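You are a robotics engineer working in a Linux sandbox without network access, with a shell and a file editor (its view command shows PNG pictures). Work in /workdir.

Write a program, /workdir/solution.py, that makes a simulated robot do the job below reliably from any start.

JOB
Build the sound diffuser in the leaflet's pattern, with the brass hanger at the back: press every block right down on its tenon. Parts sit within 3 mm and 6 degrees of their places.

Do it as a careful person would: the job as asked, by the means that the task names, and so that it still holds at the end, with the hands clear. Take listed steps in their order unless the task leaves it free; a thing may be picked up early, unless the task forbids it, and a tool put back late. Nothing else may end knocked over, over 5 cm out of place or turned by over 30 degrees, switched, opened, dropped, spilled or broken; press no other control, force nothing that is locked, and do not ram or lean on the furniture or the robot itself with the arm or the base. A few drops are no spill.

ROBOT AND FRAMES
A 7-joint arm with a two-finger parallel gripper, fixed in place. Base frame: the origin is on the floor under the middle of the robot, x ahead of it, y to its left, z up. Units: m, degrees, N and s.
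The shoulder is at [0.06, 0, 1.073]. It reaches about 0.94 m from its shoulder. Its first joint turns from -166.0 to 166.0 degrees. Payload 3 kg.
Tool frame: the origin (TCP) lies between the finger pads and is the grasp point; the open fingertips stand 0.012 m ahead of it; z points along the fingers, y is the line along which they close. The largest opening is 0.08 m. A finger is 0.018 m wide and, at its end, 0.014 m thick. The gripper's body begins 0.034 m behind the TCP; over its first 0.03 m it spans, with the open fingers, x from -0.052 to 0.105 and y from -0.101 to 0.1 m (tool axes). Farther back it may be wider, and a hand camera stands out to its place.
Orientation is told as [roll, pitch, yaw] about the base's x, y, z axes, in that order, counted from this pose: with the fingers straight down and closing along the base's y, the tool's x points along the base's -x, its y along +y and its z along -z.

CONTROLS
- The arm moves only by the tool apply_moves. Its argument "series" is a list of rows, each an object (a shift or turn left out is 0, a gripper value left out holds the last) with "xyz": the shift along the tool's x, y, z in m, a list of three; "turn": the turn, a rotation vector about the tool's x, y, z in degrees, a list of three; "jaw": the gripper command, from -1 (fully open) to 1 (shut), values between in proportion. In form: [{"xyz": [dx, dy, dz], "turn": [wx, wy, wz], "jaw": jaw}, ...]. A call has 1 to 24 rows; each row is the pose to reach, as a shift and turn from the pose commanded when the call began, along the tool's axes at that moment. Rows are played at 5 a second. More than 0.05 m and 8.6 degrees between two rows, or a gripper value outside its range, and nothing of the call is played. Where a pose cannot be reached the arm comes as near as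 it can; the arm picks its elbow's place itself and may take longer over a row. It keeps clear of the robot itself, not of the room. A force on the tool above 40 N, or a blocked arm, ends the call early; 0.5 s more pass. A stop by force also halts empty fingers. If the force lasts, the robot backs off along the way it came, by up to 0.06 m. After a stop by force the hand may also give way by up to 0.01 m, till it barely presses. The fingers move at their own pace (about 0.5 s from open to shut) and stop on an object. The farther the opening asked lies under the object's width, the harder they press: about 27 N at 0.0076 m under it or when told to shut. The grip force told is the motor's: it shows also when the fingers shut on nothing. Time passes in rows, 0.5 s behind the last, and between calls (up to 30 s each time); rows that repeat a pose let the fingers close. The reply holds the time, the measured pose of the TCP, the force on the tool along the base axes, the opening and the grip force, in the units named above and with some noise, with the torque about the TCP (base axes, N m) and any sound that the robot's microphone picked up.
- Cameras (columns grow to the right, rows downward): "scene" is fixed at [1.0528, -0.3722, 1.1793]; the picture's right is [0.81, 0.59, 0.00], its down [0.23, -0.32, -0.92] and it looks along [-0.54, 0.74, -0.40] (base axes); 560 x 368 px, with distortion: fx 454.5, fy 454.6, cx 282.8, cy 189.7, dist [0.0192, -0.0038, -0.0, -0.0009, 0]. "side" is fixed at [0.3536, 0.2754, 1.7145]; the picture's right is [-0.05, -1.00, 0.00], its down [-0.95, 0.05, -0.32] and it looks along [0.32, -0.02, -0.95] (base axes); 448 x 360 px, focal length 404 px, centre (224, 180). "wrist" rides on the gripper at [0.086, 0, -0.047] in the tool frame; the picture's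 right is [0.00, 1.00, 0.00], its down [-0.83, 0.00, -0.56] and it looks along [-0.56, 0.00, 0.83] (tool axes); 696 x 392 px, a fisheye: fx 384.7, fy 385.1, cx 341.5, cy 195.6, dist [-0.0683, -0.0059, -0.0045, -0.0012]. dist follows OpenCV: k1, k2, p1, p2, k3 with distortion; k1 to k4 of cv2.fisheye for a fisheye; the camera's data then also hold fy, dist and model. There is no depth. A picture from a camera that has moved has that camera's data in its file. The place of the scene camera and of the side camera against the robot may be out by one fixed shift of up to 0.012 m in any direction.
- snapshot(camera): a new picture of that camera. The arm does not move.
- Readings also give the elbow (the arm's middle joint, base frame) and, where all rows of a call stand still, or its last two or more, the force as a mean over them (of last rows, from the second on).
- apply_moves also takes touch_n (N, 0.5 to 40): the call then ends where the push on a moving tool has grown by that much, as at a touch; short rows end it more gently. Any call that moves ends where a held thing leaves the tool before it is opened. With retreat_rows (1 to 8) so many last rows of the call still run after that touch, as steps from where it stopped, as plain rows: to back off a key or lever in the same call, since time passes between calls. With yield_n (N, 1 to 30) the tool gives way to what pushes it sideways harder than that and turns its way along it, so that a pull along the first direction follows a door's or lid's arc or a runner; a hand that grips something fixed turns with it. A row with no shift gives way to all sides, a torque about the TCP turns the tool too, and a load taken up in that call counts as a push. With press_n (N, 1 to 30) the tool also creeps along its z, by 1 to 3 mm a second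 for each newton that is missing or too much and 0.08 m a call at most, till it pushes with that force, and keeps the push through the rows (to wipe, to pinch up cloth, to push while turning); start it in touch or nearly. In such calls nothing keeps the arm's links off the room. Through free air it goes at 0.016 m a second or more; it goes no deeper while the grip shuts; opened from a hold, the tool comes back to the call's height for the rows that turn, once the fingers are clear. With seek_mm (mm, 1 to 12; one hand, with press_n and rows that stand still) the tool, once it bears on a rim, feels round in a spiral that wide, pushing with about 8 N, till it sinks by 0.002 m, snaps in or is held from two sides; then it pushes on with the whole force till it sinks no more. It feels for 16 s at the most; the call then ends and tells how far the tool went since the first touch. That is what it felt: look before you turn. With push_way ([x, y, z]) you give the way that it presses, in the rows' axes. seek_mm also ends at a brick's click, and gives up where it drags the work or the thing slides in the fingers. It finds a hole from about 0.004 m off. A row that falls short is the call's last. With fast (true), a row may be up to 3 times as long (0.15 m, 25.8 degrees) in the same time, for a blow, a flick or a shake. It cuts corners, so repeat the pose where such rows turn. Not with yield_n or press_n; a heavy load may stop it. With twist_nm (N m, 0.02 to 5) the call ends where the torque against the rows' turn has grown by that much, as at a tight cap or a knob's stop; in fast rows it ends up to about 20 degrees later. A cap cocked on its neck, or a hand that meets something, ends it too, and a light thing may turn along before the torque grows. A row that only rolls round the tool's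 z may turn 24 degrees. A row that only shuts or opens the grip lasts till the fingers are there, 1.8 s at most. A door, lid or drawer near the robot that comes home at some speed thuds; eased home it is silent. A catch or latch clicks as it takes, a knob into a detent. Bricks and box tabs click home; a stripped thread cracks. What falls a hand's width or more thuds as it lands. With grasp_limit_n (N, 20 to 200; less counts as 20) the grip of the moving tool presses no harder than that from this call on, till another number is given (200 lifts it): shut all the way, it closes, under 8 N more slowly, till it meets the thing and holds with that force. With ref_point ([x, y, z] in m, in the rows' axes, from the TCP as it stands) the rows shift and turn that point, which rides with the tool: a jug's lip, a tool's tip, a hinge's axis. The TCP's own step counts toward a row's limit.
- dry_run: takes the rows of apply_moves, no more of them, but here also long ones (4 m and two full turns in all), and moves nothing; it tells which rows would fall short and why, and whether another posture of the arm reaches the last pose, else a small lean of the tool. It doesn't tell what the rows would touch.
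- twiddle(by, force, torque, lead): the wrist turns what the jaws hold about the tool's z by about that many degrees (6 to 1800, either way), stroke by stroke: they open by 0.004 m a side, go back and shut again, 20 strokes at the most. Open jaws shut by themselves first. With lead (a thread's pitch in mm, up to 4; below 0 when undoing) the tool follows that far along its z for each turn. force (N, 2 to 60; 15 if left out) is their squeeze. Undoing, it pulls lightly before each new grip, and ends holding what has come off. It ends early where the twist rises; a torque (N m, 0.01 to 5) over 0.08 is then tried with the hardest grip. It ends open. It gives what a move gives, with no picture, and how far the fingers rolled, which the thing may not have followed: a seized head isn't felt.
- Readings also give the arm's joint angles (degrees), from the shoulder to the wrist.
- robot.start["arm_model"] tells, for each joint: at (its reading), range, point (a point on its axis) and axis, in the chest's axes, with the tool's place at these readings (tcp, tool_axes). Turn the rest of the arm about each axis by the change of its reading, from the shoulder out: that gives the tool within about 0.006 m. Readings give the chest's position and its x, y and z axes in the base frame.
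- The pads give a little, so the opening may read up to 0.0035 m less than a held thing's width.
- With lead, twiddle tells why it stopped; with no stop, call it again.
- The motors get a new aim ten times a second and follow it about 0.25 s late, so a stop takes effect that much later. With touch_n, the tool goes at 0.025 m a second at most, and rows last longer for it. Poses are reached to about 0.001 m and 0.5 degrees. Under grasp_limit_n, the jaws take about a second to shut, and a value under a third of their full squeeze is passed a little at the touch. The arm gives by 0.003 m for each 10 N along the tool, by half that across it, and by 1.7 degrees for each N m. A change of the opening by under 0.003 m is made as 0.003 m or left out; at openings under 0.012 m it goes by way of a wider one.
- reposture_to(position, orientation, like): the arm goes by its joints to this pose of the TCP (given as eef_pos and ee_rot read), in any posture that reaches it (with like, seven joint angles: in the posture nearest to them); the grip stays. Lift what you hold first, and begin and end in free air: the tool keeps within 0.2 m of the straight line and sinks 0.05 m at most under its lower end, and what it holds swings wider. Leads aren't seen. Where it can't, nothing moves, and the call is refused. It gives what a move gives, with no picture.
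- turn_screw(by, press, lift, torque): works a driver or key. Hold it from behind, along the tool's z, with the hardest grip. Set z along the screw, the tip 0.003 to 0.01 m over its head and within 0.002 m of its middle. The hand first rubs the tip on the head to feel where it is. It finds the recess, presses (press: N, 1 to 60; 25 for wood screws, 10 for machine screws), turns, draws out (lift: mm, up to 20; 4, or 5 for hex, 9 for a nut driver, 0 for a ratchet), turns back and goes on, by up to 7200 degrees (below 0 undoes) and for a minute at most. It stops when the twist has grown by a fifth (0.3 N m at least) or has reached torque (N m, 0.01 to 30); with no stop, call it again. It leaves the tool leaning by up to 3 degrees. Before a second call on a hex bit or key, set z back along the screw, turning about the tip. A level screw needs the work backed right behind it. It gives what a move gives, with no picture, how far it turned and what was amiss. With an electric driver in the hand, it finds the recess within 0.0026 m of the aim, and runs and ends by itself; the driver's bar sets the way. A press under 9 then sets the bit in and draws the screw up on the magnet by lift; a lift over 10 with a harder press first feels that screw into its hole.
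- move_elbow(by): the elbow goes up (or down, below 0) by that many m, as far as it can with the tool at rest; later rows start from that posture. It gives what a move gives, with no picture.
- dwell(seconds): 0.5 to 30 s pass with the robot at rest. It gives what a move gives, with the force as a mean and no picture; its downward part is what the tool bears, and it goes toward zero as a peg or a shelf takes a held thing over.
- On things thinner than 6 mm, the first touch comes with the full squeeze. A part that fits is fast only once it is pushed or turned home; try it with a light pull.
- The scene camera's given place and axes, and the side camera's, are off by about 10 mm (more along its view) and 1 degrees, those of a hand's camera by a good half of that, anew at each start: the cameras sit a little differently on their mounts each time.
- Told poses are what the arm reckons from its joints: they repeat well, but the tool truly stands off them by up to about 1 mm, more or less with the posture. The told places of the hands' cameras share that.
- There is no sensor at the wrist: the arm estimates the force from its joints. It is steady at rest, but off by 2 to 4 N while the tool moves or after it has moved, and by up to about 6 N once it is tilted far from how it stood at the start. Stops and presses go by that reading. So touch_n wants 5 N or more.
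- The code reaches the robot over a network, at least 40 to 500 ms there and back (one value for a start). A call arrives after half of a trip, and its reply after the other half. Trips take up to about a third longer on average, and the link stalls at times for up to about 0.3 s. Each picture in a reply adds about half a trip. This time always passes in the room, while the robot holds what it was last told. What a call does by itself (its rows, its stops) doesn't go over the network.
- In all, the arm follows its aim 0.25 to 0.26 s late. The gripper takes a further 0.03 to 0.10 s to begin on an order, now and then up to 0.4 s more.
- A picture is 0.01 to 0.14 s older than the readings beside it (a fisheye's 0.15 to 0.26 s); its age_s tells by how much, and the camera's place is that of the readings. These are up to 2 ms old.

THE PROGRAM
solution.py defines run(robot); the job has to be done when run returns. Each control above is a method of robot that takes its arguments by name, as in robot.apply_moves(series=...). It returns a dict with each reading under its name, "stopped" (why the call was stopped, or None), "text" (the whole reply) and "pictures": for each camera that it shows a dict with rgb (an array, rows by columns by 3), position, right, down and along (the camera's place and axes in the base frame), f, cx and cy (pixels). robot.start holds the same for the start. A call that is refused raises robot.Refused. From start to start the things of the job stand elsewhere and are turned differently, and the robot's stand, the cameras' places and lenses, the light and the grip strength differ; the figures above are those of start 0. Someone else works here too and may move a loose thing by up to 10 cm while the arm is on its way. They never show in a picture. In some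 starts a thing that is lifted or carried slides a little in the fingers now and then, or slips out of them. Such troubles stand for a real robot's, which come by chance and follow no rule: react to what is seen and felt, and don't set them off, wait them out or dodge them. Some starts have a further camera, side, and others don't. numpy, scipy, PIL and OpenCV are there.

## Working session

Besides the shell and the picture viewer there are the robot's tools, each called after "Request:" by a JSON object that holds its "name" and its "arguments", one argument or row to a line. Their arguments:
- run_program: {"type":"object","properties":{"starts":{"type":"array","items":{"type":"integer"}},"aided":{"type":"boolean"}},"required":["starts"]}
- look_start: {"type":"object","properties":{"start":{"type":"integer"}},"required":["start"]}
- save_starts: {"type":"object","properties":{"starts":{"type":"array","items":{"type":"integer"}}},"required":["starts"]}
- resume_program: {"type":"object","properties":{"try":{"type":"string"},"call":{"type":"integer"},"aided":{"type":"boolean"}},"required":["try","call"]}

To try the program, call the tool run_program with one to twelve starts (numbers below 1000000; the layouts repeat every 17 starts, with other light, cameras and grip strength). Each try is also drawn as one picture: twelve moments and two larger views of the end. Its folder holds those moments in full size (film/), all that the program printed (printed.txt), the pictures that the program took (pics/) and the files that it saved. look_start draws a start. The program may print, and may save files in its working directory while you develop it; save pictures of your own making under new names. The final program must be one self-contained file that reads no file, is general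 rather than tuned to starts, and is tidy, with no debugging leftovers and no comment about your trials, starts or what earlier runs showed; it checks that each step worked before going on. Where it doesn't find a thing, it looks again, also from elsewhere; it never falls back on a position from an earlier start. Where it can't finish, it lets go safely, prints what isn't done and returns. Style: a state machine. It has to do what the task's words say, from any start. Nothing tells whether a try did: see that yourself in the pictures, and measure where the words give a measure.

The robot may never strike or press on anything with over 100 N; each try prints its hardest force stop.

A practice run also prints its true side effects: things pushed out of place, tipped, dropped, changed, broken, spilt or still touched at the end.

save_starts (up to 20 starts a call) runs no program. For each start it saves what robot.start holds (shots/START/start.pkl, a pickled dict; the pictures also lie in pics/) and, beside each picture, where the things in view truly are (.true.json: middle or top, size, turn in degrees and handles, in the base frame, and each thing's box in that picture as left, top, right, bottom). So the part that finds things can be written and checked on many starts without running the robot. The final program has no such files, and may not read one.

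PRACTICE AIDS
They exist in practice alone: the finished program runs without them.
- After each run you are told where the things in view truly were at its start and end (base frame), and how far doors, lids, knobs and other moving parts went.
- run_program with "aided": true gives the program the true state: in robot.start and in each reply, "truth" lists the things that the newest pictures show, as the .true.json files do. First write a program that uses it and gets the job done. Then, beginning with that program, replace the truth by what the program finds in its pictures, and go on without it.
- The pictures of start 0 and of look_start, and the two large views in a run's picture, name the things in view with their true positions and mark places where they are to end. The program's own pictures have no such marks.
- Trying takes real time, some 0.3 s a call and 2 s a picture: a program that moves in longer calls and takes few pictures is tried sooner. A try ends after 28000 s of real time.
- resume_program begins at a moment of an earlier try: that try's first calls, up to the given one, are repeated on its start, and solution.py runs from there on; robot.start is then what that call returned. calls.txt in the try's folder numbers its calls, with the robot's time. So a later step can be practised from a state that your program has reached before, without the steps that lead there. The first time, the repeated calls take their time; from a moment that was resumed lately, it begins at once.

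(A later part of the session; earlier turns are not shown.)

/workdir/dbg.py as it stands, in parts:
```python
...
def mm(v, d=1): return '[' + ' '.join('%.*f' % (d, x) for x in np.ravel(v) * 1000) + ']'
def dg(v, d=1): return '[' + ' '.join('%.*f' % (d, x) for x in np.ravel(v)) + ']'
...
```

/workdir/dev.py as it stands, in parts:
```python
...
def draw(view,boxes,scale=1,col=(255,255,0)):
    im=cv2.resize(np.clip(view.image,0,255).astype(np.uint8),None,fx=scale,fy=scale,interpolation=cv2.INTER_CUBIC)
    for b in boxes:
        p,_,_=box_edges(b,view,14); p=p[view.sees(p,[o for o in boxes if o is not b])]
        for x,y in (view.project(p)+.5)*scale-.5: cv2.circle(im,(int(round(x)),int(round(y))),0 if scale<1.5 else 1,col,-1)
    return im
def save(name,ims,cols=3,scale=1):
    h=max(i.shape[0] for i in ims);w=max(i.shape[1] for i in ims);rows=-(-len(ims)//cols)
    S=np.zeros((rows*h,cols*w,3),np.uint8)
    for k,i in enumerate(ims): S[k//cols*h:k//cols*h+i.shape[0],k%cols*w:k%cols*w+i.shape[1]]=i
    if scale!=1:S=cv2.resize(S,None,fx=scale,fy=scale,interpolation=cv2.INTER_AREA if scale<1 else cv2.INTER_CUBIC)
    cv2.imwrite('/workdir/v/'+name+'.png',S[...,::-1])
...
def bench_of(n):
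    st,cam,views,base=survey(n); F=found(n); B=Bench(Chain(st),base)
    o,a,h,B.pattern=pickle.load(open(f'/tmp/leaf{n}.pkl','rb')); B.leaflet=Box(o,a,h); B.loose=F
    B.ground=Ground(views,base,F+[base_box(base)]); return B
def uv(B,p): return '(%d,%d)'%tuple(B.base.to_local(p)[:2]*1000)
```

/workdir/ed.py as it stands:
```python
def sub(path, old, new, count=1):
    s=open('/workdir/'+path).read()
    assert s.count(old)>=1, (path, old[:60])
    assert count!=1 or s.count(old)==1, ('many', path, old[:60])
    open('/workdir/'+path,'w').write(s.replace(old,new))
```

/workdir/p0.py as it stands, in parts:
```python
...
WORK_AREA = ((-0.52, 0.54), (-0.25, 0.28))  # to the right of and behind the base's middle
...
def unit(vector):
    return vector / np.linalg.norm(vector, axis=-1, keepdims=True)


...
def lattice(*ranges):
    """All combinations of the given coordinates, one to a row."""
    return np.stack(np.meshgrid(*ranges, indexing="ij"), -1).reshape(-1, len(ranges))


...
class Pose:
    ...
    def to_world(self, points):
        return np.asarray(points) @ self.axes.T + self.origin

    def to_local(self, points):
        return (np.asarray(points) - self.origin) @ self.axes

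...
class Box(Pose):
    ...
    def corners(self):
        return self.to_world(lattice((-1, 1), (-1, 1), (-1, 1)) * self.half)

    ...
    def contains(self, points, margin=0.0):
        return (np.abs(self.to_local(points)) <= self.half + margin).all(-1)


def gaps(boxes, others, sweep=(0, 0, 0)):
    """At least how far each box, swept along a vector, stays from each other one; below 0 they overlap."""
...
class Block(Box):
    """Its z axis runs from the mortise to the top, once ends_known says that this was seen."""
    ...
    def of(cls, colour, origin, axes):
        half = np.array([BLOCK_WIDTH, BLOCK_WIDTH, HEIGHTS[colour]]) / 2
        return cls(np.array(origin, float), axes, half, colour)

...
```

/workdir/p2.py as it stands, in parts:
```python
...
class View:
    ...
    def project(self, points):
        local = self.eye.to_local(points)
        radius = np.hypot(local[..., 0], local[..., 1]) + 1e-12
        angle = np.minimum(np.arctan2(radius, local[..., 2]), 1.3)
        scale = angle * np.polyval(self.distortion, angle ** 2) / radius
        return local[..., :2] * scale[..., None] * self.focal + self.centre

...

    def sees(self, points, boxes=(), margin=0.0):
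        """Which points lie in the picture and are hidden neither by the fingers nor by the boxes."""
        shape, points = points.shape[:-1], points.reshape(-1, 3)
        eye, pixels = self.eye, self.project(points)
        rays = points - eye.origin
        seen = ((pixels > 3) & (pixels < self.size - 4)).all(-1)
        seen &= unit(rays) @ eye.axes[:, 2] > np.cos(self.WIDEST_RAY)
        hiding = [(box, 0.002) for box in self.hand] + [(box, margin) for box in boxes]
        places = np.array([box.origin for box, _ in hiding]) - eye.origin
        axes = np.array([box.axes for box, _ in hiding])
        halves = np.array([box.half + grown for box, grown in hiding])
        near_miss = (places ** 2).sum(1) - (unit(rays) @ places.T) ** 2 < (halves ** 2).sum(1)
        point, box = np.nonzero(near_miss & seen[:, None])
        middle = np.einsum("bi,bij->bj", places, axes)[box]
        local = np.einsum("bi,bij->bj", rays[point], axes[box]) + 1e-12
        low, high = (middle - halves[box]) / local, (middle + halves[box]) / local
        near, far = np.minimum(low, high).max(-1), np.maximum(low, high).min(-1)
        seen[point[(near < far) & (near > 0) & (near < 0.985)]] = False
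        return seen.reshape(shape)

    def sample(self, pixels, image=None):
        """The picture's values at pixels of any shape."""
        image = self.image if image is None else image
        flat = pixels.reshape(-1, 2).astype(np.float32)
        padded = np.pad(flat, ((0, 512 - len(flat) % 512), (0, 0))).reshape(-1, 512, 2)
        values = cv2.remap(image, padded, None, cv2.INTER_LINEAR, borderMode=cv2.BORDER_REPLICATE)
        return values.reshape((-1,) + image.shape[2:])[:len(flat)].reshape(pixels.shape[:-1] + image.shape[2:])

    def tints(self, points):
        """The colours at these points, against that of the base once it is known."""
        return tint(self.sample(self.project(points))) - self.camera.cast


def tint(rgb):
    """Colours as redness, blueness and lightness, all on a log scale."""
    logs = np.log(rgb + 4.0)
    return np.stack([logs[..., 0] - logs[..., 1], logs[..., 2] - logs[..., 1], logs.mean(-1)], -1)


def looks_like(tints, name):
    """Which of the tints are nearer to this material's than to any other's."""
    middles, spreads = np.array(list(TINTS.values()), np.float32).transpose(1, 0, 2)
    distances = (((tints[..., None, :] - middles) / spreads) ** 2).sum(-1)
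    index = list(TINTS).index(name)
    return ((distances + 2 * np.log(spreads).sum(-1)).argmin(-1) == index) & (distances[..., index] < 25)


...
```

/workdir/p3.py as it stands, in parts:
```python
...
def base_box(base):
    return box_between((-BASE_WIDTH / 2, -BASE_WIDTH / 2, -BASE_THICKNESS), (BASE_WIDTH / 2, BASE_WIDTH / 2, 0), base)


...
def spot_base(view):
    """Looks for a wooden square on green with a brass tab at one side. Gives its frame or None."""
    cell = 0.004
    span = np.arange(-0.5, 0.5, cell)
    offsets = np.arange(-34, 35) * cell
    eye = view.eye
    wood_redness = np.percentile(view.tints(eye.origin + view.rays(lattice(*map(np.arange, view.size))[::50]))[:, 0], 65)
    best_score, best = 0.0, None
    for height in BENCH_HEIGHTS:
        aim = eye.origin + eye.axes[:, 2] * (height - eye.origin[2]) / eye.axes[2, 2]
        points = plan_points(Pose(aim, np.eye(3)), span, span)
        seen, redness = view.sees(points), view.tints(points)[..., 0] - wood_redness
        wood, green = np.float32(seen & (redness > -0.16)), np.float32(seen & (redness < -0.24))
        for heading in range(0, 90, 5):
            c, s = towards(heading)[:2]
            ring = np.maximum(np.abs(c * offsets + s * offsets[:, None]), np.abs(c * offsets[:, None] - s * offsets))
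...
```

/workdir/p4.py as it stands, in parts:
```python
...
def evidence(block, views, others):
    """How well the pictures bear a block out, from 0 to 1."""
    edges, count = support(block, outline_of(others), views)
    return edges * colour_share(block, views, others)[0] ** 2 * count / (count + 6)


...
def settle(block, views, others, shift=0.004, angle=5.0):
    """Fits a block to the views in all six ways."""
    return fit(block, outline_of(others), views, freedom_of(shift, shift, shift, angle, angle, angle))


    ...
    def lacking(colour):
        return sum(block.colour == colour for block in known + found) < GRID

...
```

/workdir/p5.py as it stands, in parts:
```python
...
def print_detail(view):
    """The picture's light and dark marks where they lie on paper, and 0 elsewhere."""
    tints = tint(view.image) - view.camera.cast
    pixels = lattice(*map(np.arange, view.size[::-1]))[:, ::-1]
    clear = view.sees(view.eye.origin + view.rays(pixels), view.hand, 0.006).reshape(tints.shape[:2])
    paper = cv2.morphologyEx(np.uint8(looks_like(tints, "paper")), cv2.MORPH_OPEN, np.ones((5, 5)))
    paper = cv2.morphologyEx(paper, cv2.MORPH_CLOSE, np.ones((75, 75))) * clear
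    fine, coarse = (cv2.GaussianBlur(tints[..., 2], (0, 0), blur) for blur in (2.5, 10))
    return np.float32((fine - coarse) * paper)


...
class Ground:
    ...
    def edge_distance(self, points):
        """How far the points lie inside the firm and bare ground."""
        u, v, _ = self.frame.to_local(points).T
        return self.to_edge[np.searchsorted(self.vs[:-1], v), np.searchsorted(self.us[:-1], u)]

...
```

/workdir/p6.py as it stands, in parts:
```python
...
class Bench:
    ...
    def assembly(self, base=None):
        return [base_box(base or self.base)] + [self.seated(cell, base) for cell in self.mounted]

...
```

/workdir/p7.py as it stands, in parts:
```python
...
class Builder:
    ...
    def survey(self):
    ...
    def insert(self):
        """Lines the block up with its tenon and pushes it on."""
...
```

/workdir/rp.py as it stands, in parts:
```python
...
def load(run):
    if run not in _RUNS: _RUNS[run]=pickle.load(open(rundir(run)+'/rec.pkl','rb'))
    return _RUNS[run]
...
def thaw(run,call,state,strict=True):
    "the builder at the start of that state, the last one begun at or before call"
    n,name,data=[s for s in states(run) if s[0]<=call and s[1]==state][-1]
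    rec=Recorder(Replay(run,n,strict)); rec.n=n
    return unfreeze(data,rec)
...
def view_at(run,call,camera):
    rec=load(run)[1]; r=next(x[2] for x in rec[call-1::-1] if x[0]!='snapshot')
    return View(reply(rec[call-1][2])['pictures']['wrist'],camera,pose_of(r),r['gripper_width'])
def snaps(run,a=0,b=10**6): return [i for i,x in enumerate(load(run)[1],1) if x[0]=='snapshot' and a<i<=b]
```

View /workdir/v/a.png

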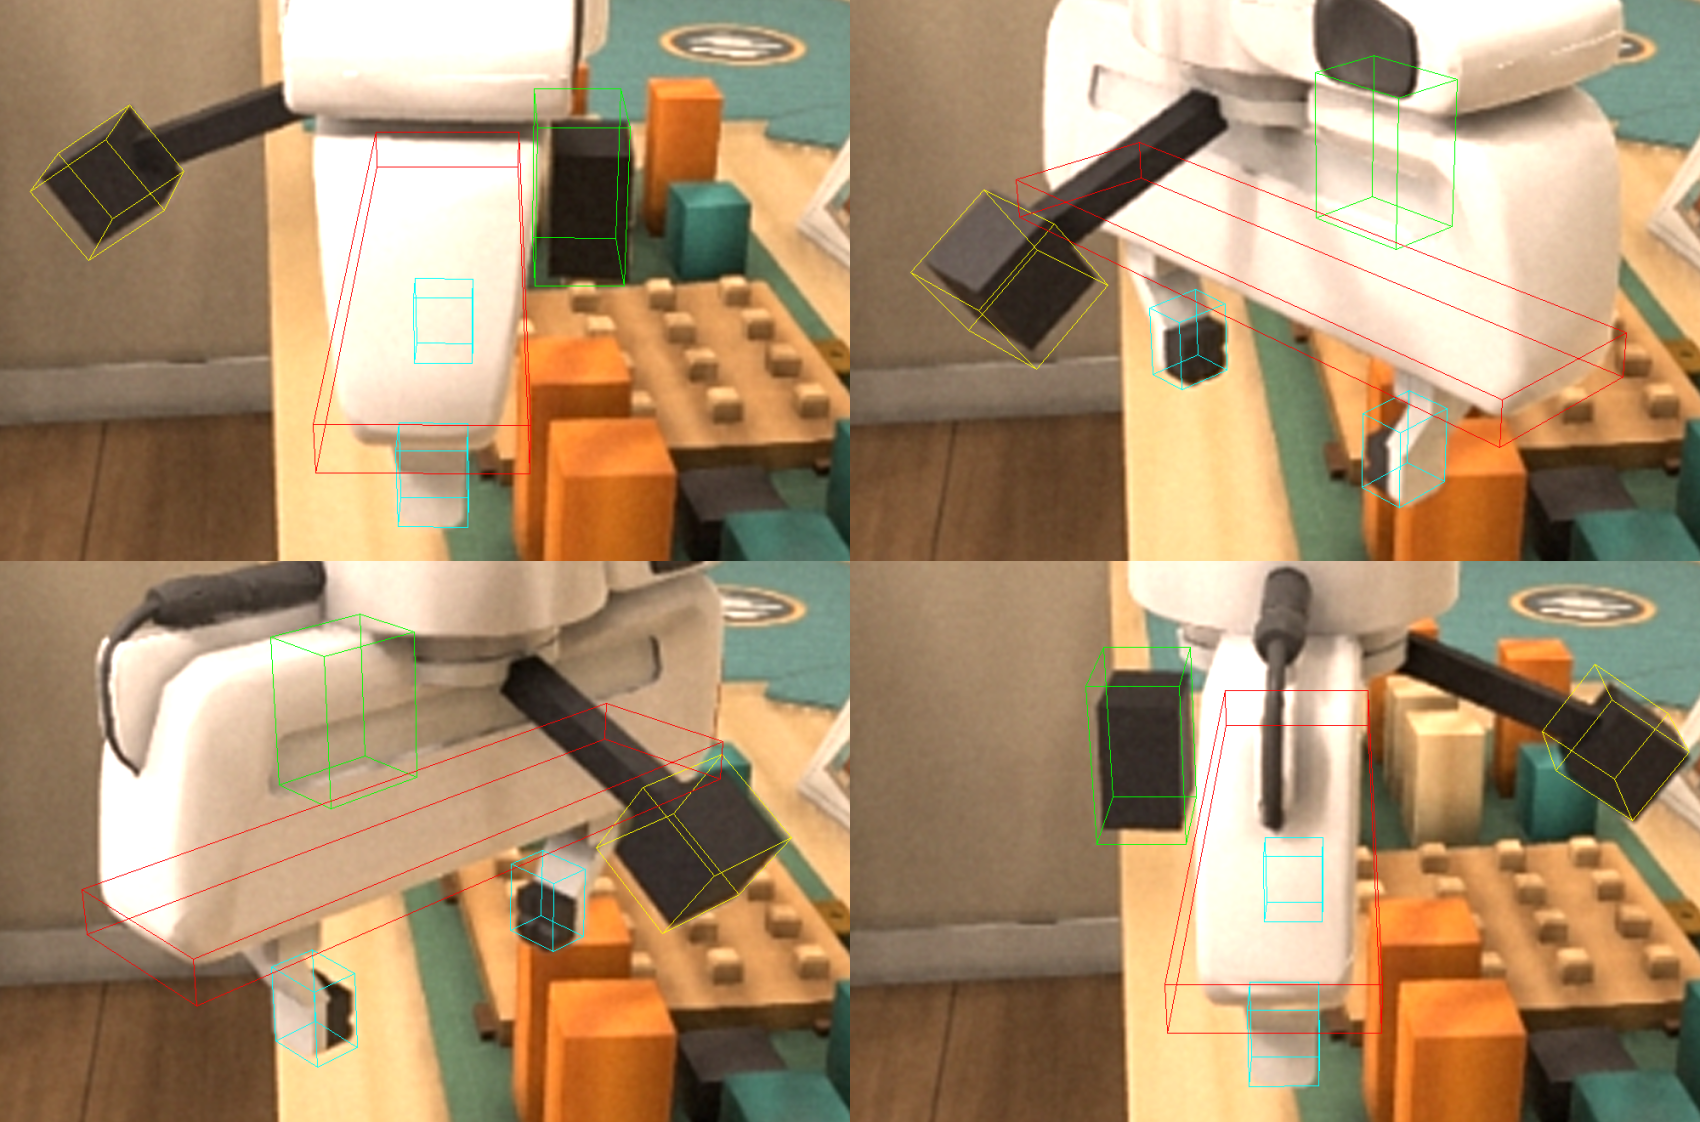

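```bash
cd /workdir && export OMP_NUM_THREADS=1 && cp p2.py /tmp/p2_old.py && cat > /tmp/e.py <<'E'
from ed import sub
sub('p2.py','''    def sees(self, points, boxes=(), margin=0.0):
        """Which points lie in the picture and are hidden neither by the fingers nor by the boxes."""
        shape, points = points.shape[:-1], points.reshape(-1, 3)
        eye, pixels = self.eye, self.project(points)
        rays = points - eye.origin
        seen = ((pixels > 3) & (pixels < self.size - 4)).all(-1)
        seen &= unit(rays) @ eye.axes[:, 2] > np.cos(self.WIDEST_RAY)
        hiding = [(box, 0.002) for box in self.hand] + [(box, margin) for box in boxes]
        places = np.array([box.origin for box, _ in hiding]) - eye.origin
        axes = np.array([box.axes for box, _ in hiding])
        halves = np.array([box.half + grown for box, grown in hiding])
        near_miss = (places ** 2).sum(1) - (unit(rays) @ places.T) ** 2 < (halves ** 2).sum(1)
        point, box = np.nonzero(near_miss & seen[:, None])
        middle = np.einsum("bi,bij->bj", places, axes)[box]
        local = np.einsum("bi,bij->bj", rays[point], axes[box]) + 1e-12
        low, high = (middle - halves[box]) / local, (middle + halves[box]) / local
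        near, far = np.minimum(low, high).max(-1), np.maximum(low, high).min(-1)
        seen[point[(near < far) & (near > 0) & (near < 0.985)]] = False
        return seen.reshape(shape)
''','''    def all_rays(self):
        """The rays of all pixels, in the picture's shape."""
        return self.rays(np.dstack(np.meshgrid(*map(np.arange, self.size))))

    def depths(self, rays, boxes=(), margin=0.0):
        """How far each ray gets till it meets a finger or one of the boxes; 0 outside the lens's field."""
        eye, flat = self.eye, rays.reshape(-1, 3)
        depths = np.where(flat @ eye.axes[:, 2] > np.cos(self.WIDEST_RAY), 9.0, 0.0)
        hiding = [(box, 0.002) for box in self.hand] + [(box, margin) for box in boxes]
        places = np.array([box.origin for box, _ in hiding]) - eye.origin
        axes = np.array([box.axes for box, _ in hiding])
        halves = np.array([box.half + grown for box, grown in hiding])
        near_miss = (places ** 2).sum(1) - (flat @ places.T) ** 2 < (halves ** 2).sum(1)
        ray, box = np.nonzero(near_miss & (depths[:, None] > 0))
        middle = np.einsum("bi,bij->bj", places, axes)[box]
        local = np.einsum("bi,bij->bj", flat[ray], axes[box]) + 1e-12
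        low, high = (middle - halves[box]) / local, (middle + halves[box]) / local
        near, far = np.minimum(low, high).max(-1), np.maximum(low, high).min(-1)
        met = (near < far) & (near > 0)
        np.minimum.at(depths, ray[met], near[met])
        return depths.reshape(rays.shape[:-1])

    def sees(self, points, boxes=(), margin=0.0):
        """Which points lie in the picture and are hidden neither by the fingers nor by the boxes."""
        pixels, rays = self.project(points), points - self.eye.origin
        seen = ((pixels > 3) & (pixels < self.size - 4)).all(-1)
        seen[seen] = self.depths(unit(rays[seen]), boxes, margin) > 0.985 * np.linalg.norm(rays[seen], axis=-1)
        return seen
''')
sub('p5.py','''    pixels = lattice(*map(np.arange, view.size[::-1]))[:, ::-1]
    clear = view.sees(view.eye.origin + view.rays(pixels), view.hand, 0.006).reshape(tints.shape[:2])
''','''    clear = view.sees(view.eye.origin + view.all_rays(), view.hand, 0.006)
''')
sub('p3.py','''    wood_redness = np.percentile(view.tints(eye.origin + view.rays(lattice(*map(np.arange, view.size))[::50]))[:, 0], 65)
''','''    wood_redness = np.percentile(tint(view.image)[..., 0] - view.camera.cast[0], 65)
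''')
E
python3 /tmp/e.py
cat > /tmp/fa.py <<'E'
def directed_edges(rgb):
    """Each pixel's edge as a complex number: its clarity, at twice the angle of its normal."""
    slope = (cv2.Sobel(rgb, -1, 1, 0) + 1j * cv2.Sobel(rgb, -1, 0, 1)) / (4 * rgb.mean(-1, keepdims=True) + 100)
    doubled = (slope ** 2).mean(-1)
    return doubled / (np.abs(doubled) + 0.1 ** 2)


class Clues:
    """Where one view shows a colour, and edges of it, that the known things don't account for."""

    def __init__(self, view, colour, others, alike):
        self.view = view
        rays = view.all_rays()[::2, ::2]
        depths, alike_depths = (cv2.resize(np.float32(view.depths(rays, boxes, 0.001)), view.size, interpolation=cv2.INTER_NEAREST)
                                for boxes in (others, alike))
        depths[[0, -1]] = depths[:, [0, -1]] = 0
        expected = cv2.dilate(np.uint8(alike_depths <= depths), np.ones((5, 5)))
        shown = cv2.dilate(np.uint8(looks_like(tint(view.image) - view.camera.cast, colour)), np.ones((3, 3)))
        votes = np.where(shown, 1 - 0.9 * expected, -1.5)
        edges = directed_edges(view.image) * shown
        self.maps = np.dstack([cv2.GaussianBlur(np.float32(np.dstack([votes, edges.real, edges.imag])), (0, 0), 2.0), depths])

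    def at(self, points):
        """The pixels of the points, and the vote and the edge there; hidden points have none."""
        pixels = self.view.project(points)
        values = self.view.sample(pixels, self.maps)
        values *= (values[..., 3] > np.linalg.norm(points - self.view.eye.origin, axis=-1))[..., None]
        return pixels, values[..., 0], values[..., 1] + 1j * values[..., 2]

    def merit(self, half, origins, axes):
        """How well boxes of one size in many poses fill the colour and follow its edges."""
        sides = np.array([np.insert(signs, k, 0) for k in range(3) for signs in lattice((-1, 1), (-1, 1))])
        wires = (sides[:, None] + (sides == 0)[:, None] * np.array([-0.8, -0.27, 0.27, 0.8])[:, None]) * half
        pixels, votes, edges = self.at((wires.reshape(-1, 3) @ axes.swapaxes(1, 2) + origins[:, None]).reshape(-1, 12, 4, 3))
        eye = np.einsum("mi,mij->mj", self.view.eye.origin - origins, axes)
        facing = (eye[:, None] * sides > half).any(-1)
        along = (pixels[:, :, -1] - pixels[:, :, 0]) @ [1, 1j] + 1e-9
        across = np.maximum(-np.real(edges * (along.conj() / along)[..., None]), 0)
        return votes.mean((1, 2)) + EW * (across * facing[..., None]).mean((1, 2))
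EW=4

def likely_places(clues, base, count):
    """The places where most views show the colour unaccounted for."""
    step = 0.009
    ranges = [np.arange(*span, step) for span in WORK_AREA + ((-0.018, 0.13),)]
    points = base.to_world(lattice(*ranges))
    votes = sum(clue.at(points)[1] for clue in clues).reshape([len(r) for r in ranges])
    votes = gaussian_filter(np.maximum(votes, 0), 1.5, mode="constant").ravel()
    for _ in range(count):
        best = points[votes.argmax()]
        votes[np.linalg.norm(points - best, axis=1) < 0.05] = 0
        yield best


def likely_poses(clues, colour, place):
    """A few different poses near a place in which a block would fit the clues best."""
    generator = np.random.default_rng(0)
    half = Block.of(colour, place, np.eye(3)).half
    clues = sorted(clues, key=lambda clue: -abs(clue.at(place[None])[1][0]))[:7]
    origins, axes = place + generator.normal(0, 0.012, (4000, 3)), Rotation.random(4000, random_state=0).as_matrix()
    merits = sum(clue.merit(half, origins, axes) for clue in clues)
    for keep, tries, shift, angle in ((150, 16, 0.006, 9), (80, 24, 0.004, 6), (40, 40, 0.003, 4), (20, 50, 0.0015, 2)):
        best = np.argsort(-merits)[:keep]
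        noise = generator.normal(0, 1, (2, keep, tries, 3))
        noise[:, :, 0] = 0
        origins = (origins[best, None] + shift * noise[0]).reshape(-1, 3)
        axes = Rotation.from_rotvec(angle * noise[1].reshape(-1, 3), degrees=True).as_matrix() @ np.repeat(axes[best], tries, 0)
        merits = sum(clue.merit(half, origins, axes) for clue in clues)
        best = np.arange(keep) * tries + merits.reshape(keep, tries).argmax(1)
        origins, axes, merits = origins[best], axes[best], merits[best]
    found = []
    for k in np.argsort(-merits):
        block = Block.of(colour, origins[k], axes[k])
        if not any(other.contains(block.corners(), 0.004).all() for other in found):
            found.append(block)
    return found[:4]
from scipy.ndimage import gaussian_filter
def find_awry(views,colour,base,others,wood,say=False):
    alike=[b for b in others if getattr(b,'colour',None)==colour]+(wood if colour=='cream' else [])
    t=time.time(); clues=[Clues(v,colour,others,alike) for v in views]; t1=time.time()
    places=list(likely_places(clues,base,3)); t2=time.time(); out=[]
    for p in places:
        for b in likely_poses(clues,colour,p):
            b=settle(b,views,others)
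            if gaps([b],others).min()>-.006: out.append((evidence(b,views,others),b))
    if say: print('times %.1f %.1f %.1f'%(t1-t,t2-t1,time.time()-t2),[mm(base.to_local(p),0) for p in places])
    return sorted(out,key=lambda e:-e[0])
E
cat > /tmp/a.py <<'E'
exec(open('/workdir/rp.py').read()); _ECHO=False
exec(open('/tmp/fa.py').read())
a='010_start8'; b=thaw(a,65,'search'); B=b.bench
views=[view_at(a,c,b.camera) for c in snaps(a,65)[:4]]
print(B.lacking())
others=B.assembly()+B.loose+[B.ground.mat,B.ground.table,B.leaflet]
R=find_awry(views,'black',B.base,others,[],True)
for e,k in R: print('%.2f'%e,mm(B.base.to_local(k.origin),0),dg(k.axes[:,2],2))
k=R[0][1]
def crop(v,im,p,r=90):
    x,y=v.project(p).astype(int)*2; im=np.pad(im,((2*r,2*r),(2*r,2*r),(0,0))); return im[max(y,0):y+4*r,max(x,0):x+4*r]
save('a',[crop(v,draw(v,[k],2),k.origin) for v in views],4)
E
python3 /tmp/a.py
```

```text
['black']
times 0.7 0.1 1.3 ['[200 38 18]', '[182 20 63]', '[-61 -232 54]']
0.73 [198 37 29] [-0.65 0.57 0.51]
0.73 [198 37 29] [-0.65 0.57 0.51]
0.73 [198 37 29] [0.64 -0.57 -0.51]
0.72 [198 37 29] [0.65 -0.57 -0.51]
0.61 [199 37 29] [0.70 -0.47 -0.54]
0.45 [200 38 27] [-0.73 0.61 0.31]
0.41 [201 38 26] [0.76 -0.60 -0.24]
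0.39 [200 39 26] [-0.66 -0.50 0.56]
0.34 [-78 -249 37] [-0.48 -0.05 0.88]
0.30 [-72 -246 49] [-0.35 -0.39 0.85]
0.25 [-70 -247 52] [-0.22 -0.39 0.89]
0.25 [-72 -248 49] [-0.20 -0.31 0.93]
```

View /workdir/v/a.png

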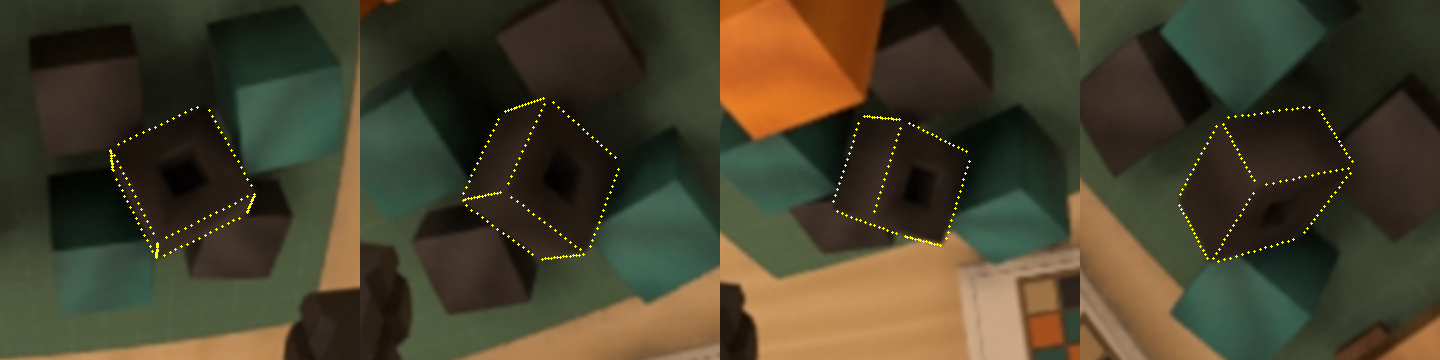

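```bash
cd /workdir && export OMP_NUM_THREADS=1 && cat > t_awry.py <<'E'
exec(open('/workdir/rp.py').read()); _ECHO=False
exec(open('/tmp/fa.py').read())
for n in map(int,sys.argv[1:]):
    st,cam,views,base=survey(n); B=bench_of(n); out=[]; t0=time.time()
    for k in B.loose:
        vs=sorted(views,key=lambda v:-unit(k.origin-v.eye.origin)@v.eye.axes[:,2])[:4]
        others=B.assembly()+B.others(k)+[B.ground.mat,B.ground.table,B.leaflet]
        R=find_awry(vs,k.colour,base,others,[base_box(base),B.ground.table])
        e0=evidence(k,vs,others)
        if not R: out.append(k.colour[0]+':NONE'); continue
        e,f=R[0]; err=np.abs(np.abs(k.to_local(f.corners()))-k.half).max()*1000
        if err>2.5: out.append('%s%s:%.0fmm e%.2f/%.2f'%(k.colour[0],uv(B,k.origin),err,e,e0))
    print(n,'%.0fs'%(time.time()-t0),' '.join(out),flush=True)
E
(python3 t_awry.py 0 1 2 3 4 > /tmp/o1 2>&1 & python3 t_awry.py 5 6 7 8 > /tmp/o2 2>&1; wait); cat /tmp/o1 /tmp/o2
```

```text
0 33s o(244,-80):4mm e0.66/0.90 b(321,-79):17mm e0.57/0.76
1 32s t(-315,-109):6mm e0.73/0.77 b(322,0):227mm e0.42/0.77
2 41s b(244,80):311mm e0.64/0.78 b(322,-80):365mm e0.64/0.74 t(-316,-110):161mm e0.22/0.66 b(323,12):442mm e0.64/0.81
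3 37s t(-313,-115):270mm e0.24/0.67
4 37s o(166,-79):18mm e0.49/0.91 b(322,-80):423mm e0.46/0.58 t(-316,-105):11mm e0.48/0.63
5 33s t(-156,105):319mm e0.38/0.88 b(256,68):323mm e0.48/0.79 b(322,-80):14mm e0.48/0.78
6 33s b(322,-79):18mm e0.48/0.72 t(-321,-80):182mm e0.28/0.61
7 40s b(244,79):296mm e0.71/0.88 o(-318,41):9mm e0.79/0.92 b(322,-80):300mm e0.71/0.66 b(322,0):290mm e0.71/0.79
8 38s b(321,-79):257mm e0.53/0.71
```

```bash
cd /workdir && export OMP_NUM_THREADS=1 && cat > /tmp/e.py <<'E'
from ed import sub
f='/tmp/fa.py'
sub(f,'def __init__(self, view, colour, others, alike):','def __init__(self, view, colour, others, alike, ground):')
sub(f,'''        depths, alike_depths = (cv2.resize(np.float32(view.depths(rays, boxes, 0.001)), view.size, interpolation=cv2.INTER_NEAREST)
                                for boxes in (others, alike))
        depths[[0, -1]] = depths[:, [0, -1]] = 0
        expected = cv2.dilate(np.uint8(alike_depths <= depths), np.ones((5, 5)))
''','''        depths = view.depths(rays, others, 0.001)
        behind = view.eye.origin + rays * depths[..., None]
        expected = (view.depths(rays, alike, 0.001) <= depths) | (ground.edge_distance(behind.reshape(-1,3)).reshape(depths.shape) < 0.005)
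        expected = cv2.dilate(np.uint8(expected), None)
        depths[[0, -1]] = depths[:, [0, -1]] = 0
        depths, expected = (cv2.resize(np.float32(part), view.size, interpolation=cv2.INTER_NEAREST) for part in (depths, expected))
''')
sub(f,'def likely_places(clues, base, count):','def likely_places(clues, base, ground, count):')
sub(f,'''    votes = sum(clue.at(points)[1] for clue in clues).reshape([len(r) for r in ranges])
''','''    votes = (sum(clue.at(points)[1] for clue in clues) * (ground.edge_distance(points) > 0)).reshape([len(r) for r in ranges])
''')
sub(f,'def find_awry(views,colour,base,others,wood,say=False):','def find_awry(views,colour,base,ground,others,wood,say=False):')
sub(f,'Clues(v,colour,others,alike)','Clues(v,colour,others,alike,ground)')
sub(f,'likely_places(clues,base,3)','likely_places(clues,base,ground,3)')
sub('t_awry.py','base,others,[base','base,B.ground,others,[base')
sub('t_awry.py',"        if err>2.5: out","        if err>2.5: pickle.dump([crop(v,draw(v,[f],2),k.origin) for v in vs],open('/tmp/bad_%d_%d.pkl'%(n,len(out)),'wb'))\n        if err>2.5: out")
E
python3 /tmp/e.py; cat >> dev.py <<'E'
def crop(v,im,p,r=90):
    x,y=np.clip(v.project(p),0,v.size).astype(int)*2; im=np.pad(im,((2*r,2*r),(2*r,2*r),(0,0))); return im[y:y+4*r,x:x+4*r]
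E
rm -f /tmp/bad_*; (python3 t_awry.py 0 1 2 3 4 > /tmp/o1 2>&1 & python3 t_awry.py 5 6 7 8 > /tmp/o2 2>&1; wait); cat /tmp/o1 /tmp/o2
```

```text
0 40s o(244,-80):4mm e0.66/0.90 b(321,-79):17mm e0.57/0.76
1 39s t(-315,-109):6mm e0.73/0.77 b(322,0):227mm e0.42/0.77
2 36s b(244,80):311mm e0.64/0.78 b(322,-80):365mm e0.64/0.74 t(-316,-110):161mm e0.22/0.66 b(323,12):442mm e0.64/0.81
3 39s t(-313,-115):270mm e0.24/0.67
4 35s o(166,-79):18mm e0.49/0.91 b(322,-80):423mm e0.46/0.58 t(-316,-105):11mm e0.48/0.63
5 41s t(-156,105):319mm e0.38/0.88 b(256,68):323mm e0.48/0.79 b(322,-80):14mm e0.48/0.78
6 39s b(322,-79):18mm e0.48/0.72 t(-321,-80):182mm e0.28/0.61
7 38s b(244,79):296mm e0.71/0.88 o(-318,41):9mm e0.79/0.92 b(322,-80):300mm e0.71/0.66 b(322,0):290mm e0.71/0.79
8 38s b(321,-79):257mm e0.53/0.71Traceback (most recent call last):
  File "/tmp/e.py", line 3, in <module>
    sub(f,'def __init__(self, view, colour, others, alike):','def __init__(self, view, colour, others, alike, ground):')
    ~~~^^^^^^^^^^^^^^^^^^^^^^^^^^^^^^^^^^^^^^^^^^^^^^^^^^^^^^^^^^^^^^^^^^^^^^^^^^^^^^^^^^^^^^^^^^^^^^^^^^^^^^^^^^^^^^^^^
  File "/workdir/ed.py", line 2, in sub
    s=open('/workdir/'+path).read()
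      ~~~~^^^^^^^^^^^^^^^^^^
FileNotFoundError: [Errno 2] No such file or directory: '/workdir//tmp/fa.py'
```

```bash
cd /workdir && export OMP_NUM_THREADS=1 && cat ed.py && mv /tmp/fa.py fa.py && sed -i "s#/tmp/fa.py#fa.py#" /tmp/e.py t_awry.py && python3 /tmp/e.py && rm -f /tmp/bad_* && (python3 t_awry.py 0 1 2 3 4 > /tmp/o1 2>&1 & python3 t_awry.py 5 6 7 8 > /tmp/o2 2>&1; wait); cat /tmp/o1 /tmp/o2
```

```text
def sub(path, old, new, count=1):
    s=open('/workdir/'+path).read()
    assert s.count(old)>=1, (path, old[:60])
    assert count!=1 or s.count(old)==1, ('many', path, old[:60])
    open('/workdir/'+path,'w').write(s.replace(old,new))
0 42s b(321,-79):15mm e0.61/0.76
1 39s t(-315,-109):6mm e0.72/0.77
2 40s b(322,-80):14mm e0.55/0.74 t(-316,-110):42mm e0.16/0.66 b(323,12):4mm e0.70/0.81
3 39s t(-313,-115):25mm e0.24/0.67 b(318,-90):25mm e0.32/0.72
4 39s t(-316,-105):16mm e0.30/0.63 b(322,0):27mm e0.42/0.64
5 42s b(322,-80):16mm e0.53/0.78
6 39s b(244,80):26mm e0.33/0.70 b(322,-79):18mm e0.48/0.72 b(322,0):21mm e0.44/0.75
7 39s t(159,160):417mm e0.37/0.82 t(-322,-80):8mm e0.66/0.60
8 42s b(321,-79):16mm e0.45/0.71
```

```bash
cd /workdir && cat > /tmp/b.py <<'E'
exec(open('/workdir/dev.py').read())
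ims=[]
for f in sys.argv[1:]: ims+=pickle.load(open('/tmp/bad_%s.pkl'%f,'rb'))
save('a',ims,8,0.6)
E
python3 /tmp/b.py 0_0 2_1 3_0 4_1 6_0 6_2 7_0 5_0
```

```text
(no output)
```

View /workdir/v/a.png

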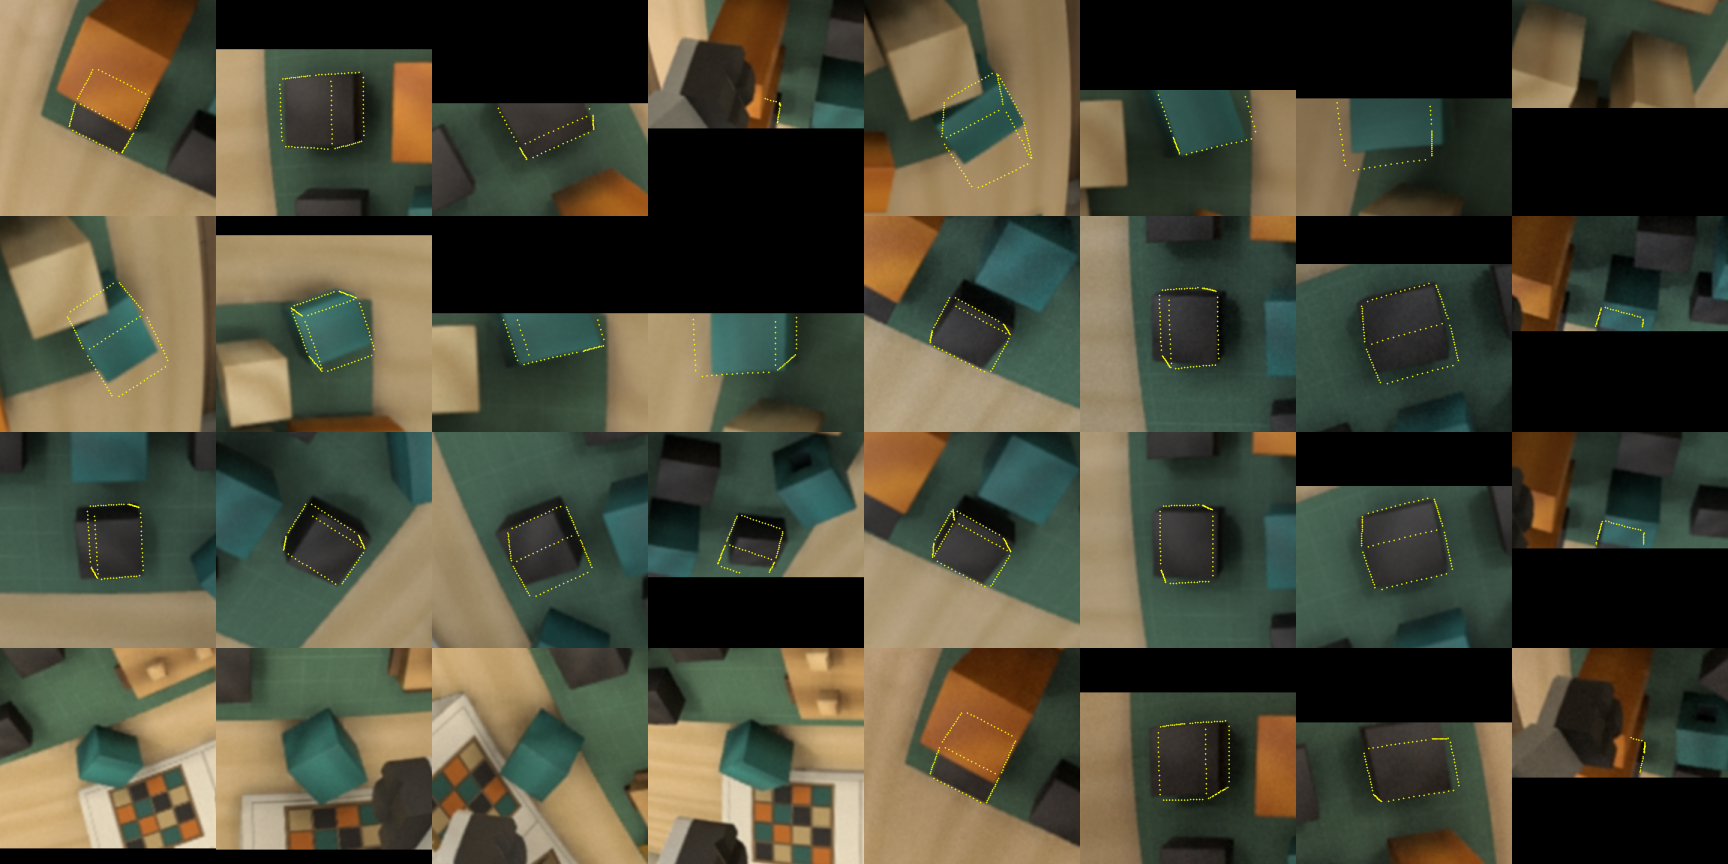

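```bash
cd /workdir && export OMP_NUM_THREADS=1 && cat > /tmp/e.py <<'E'
from ed import sub
f='fa.py'
sub(f,'values *= (values[..., 3] > np.linalg.norm(points - self.view.eye.origin, axis=-1))[..., None]','values *= (values[..., 3] > np.linalg.norm(points - self.view.eye.origin, axis=-1) - TOL)[..., None]')
sub(f,'EW=4',"EW=4;TOL=.006;BL=2.0;ST=((150, 16, 0.006, 9), (80, 24, 0.004, 6), (40, 40, 0.003, 4), (20, 50, 0.0015, 2));NF=4;DIL=3\nexec(os.environ.get('P',''))")
sub(f,'(0, 0), 2.0), depths]','(0, 0), BL), depths]')
sub(f,'in ((150, 16, 0.006, 9), (80, 24, 0.004, 6), (40, 40, 0.003, 4), (20, 50, 0.0015, 2)):','in ST:')
sub(f,'found[:4]','found[:NF]')
sub(f,'np.ones((3, 3)))\n        votes','np.ones((DIL, DIL)))\n        votes')
sub('t_awry.py',"    for k in B.loose:\n","    for k in B.loose:\n        if k.colour not in os.environ.get('C','black teal cream orange'): continue\n")
E
python3 /tmp/e.py; export C="black teal"
t(){ P="$1" python3 t_awry.py 0 1 2 3 4 5 6 7 8 > /tmp/o$2 2>&1; }
(t "" 1 & t "EW=10" 2; wait); (t "EW=10;BL=1.3;DIL=5" 3 & t "EW=10;NF=8;ST=((300,12,.007,10),(200,16,.005,7),(120,24,.003,4),(60,40,.0015,2))" 4; wait); for i in 1 2 3 4; do echo == $i; cat /tmp/o$i; done
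```

```text
== 1
0 20s b(321,-79):15mm e0.66/0.76
1 21s t(-315,-109):6mm e0.74/0.77
2 20s t(-316,-110):22mm e0.28/0.66 b(323,12):17mm e0.30/0.81
3 19s t(-313,-115):23mm e0.28/0.67 b(316,17):15mm e0.49/0.83
4 18s t(-316,-105):10mm e0.46/0.63 b(322,0):23mm e0.44/0.64
5 19s b(322,-80):15mm e0.62/0.78
6 22s b(244,80):19mm e0.34/0.70 b(322,-79):18mm e0.52/0.72
7 19s b(244,79):7mm e0.69/0.88 t:NONE t(-322,-80):5mm e0.68/0.60
8 20s b(321,-79):13mm e0.53/0.71 t(-325,-113):18mm e0.29/0.56
== 2
0 22s 
1 21s t(-315,-109):5mm e0.74/0.77
2 19s 
3 20s 
4 18s t(-316,-105):11mm e0.42/0.63
5 22s 
6 21s b(244,80):3mm e0.65/0.70 b(322,-79):3mm e0.70/0.72
7 18s t(-322,-80):3mm e0.63/0.60
8 21s b(321,-79):14mm e0.53/0.71 t(-325,-113):5mm e0.54/0.56
== 3
0 20s 
1 21s t(-315,-109):5mm e0.75/0.77
2 22s 
3 21s 
4 21s t(-316,-105):11mm e0.49/0.63
5 20s 
6 21s 
7 20s t(-322,-80):8mm e0.65/0.60
8 20s b(321,-79):14mm e0.53/0.71
== 4
0 29s 
1 31s 
2 32s 
3 31s 
4 30s t(-316,-105):11mm e0.48/0.63
5 29s 
6 30s t(-321,-80):22mm e0.62/0.61
7 29s t(-322,-80):8mm e0.66/0.60
8 33s 
```

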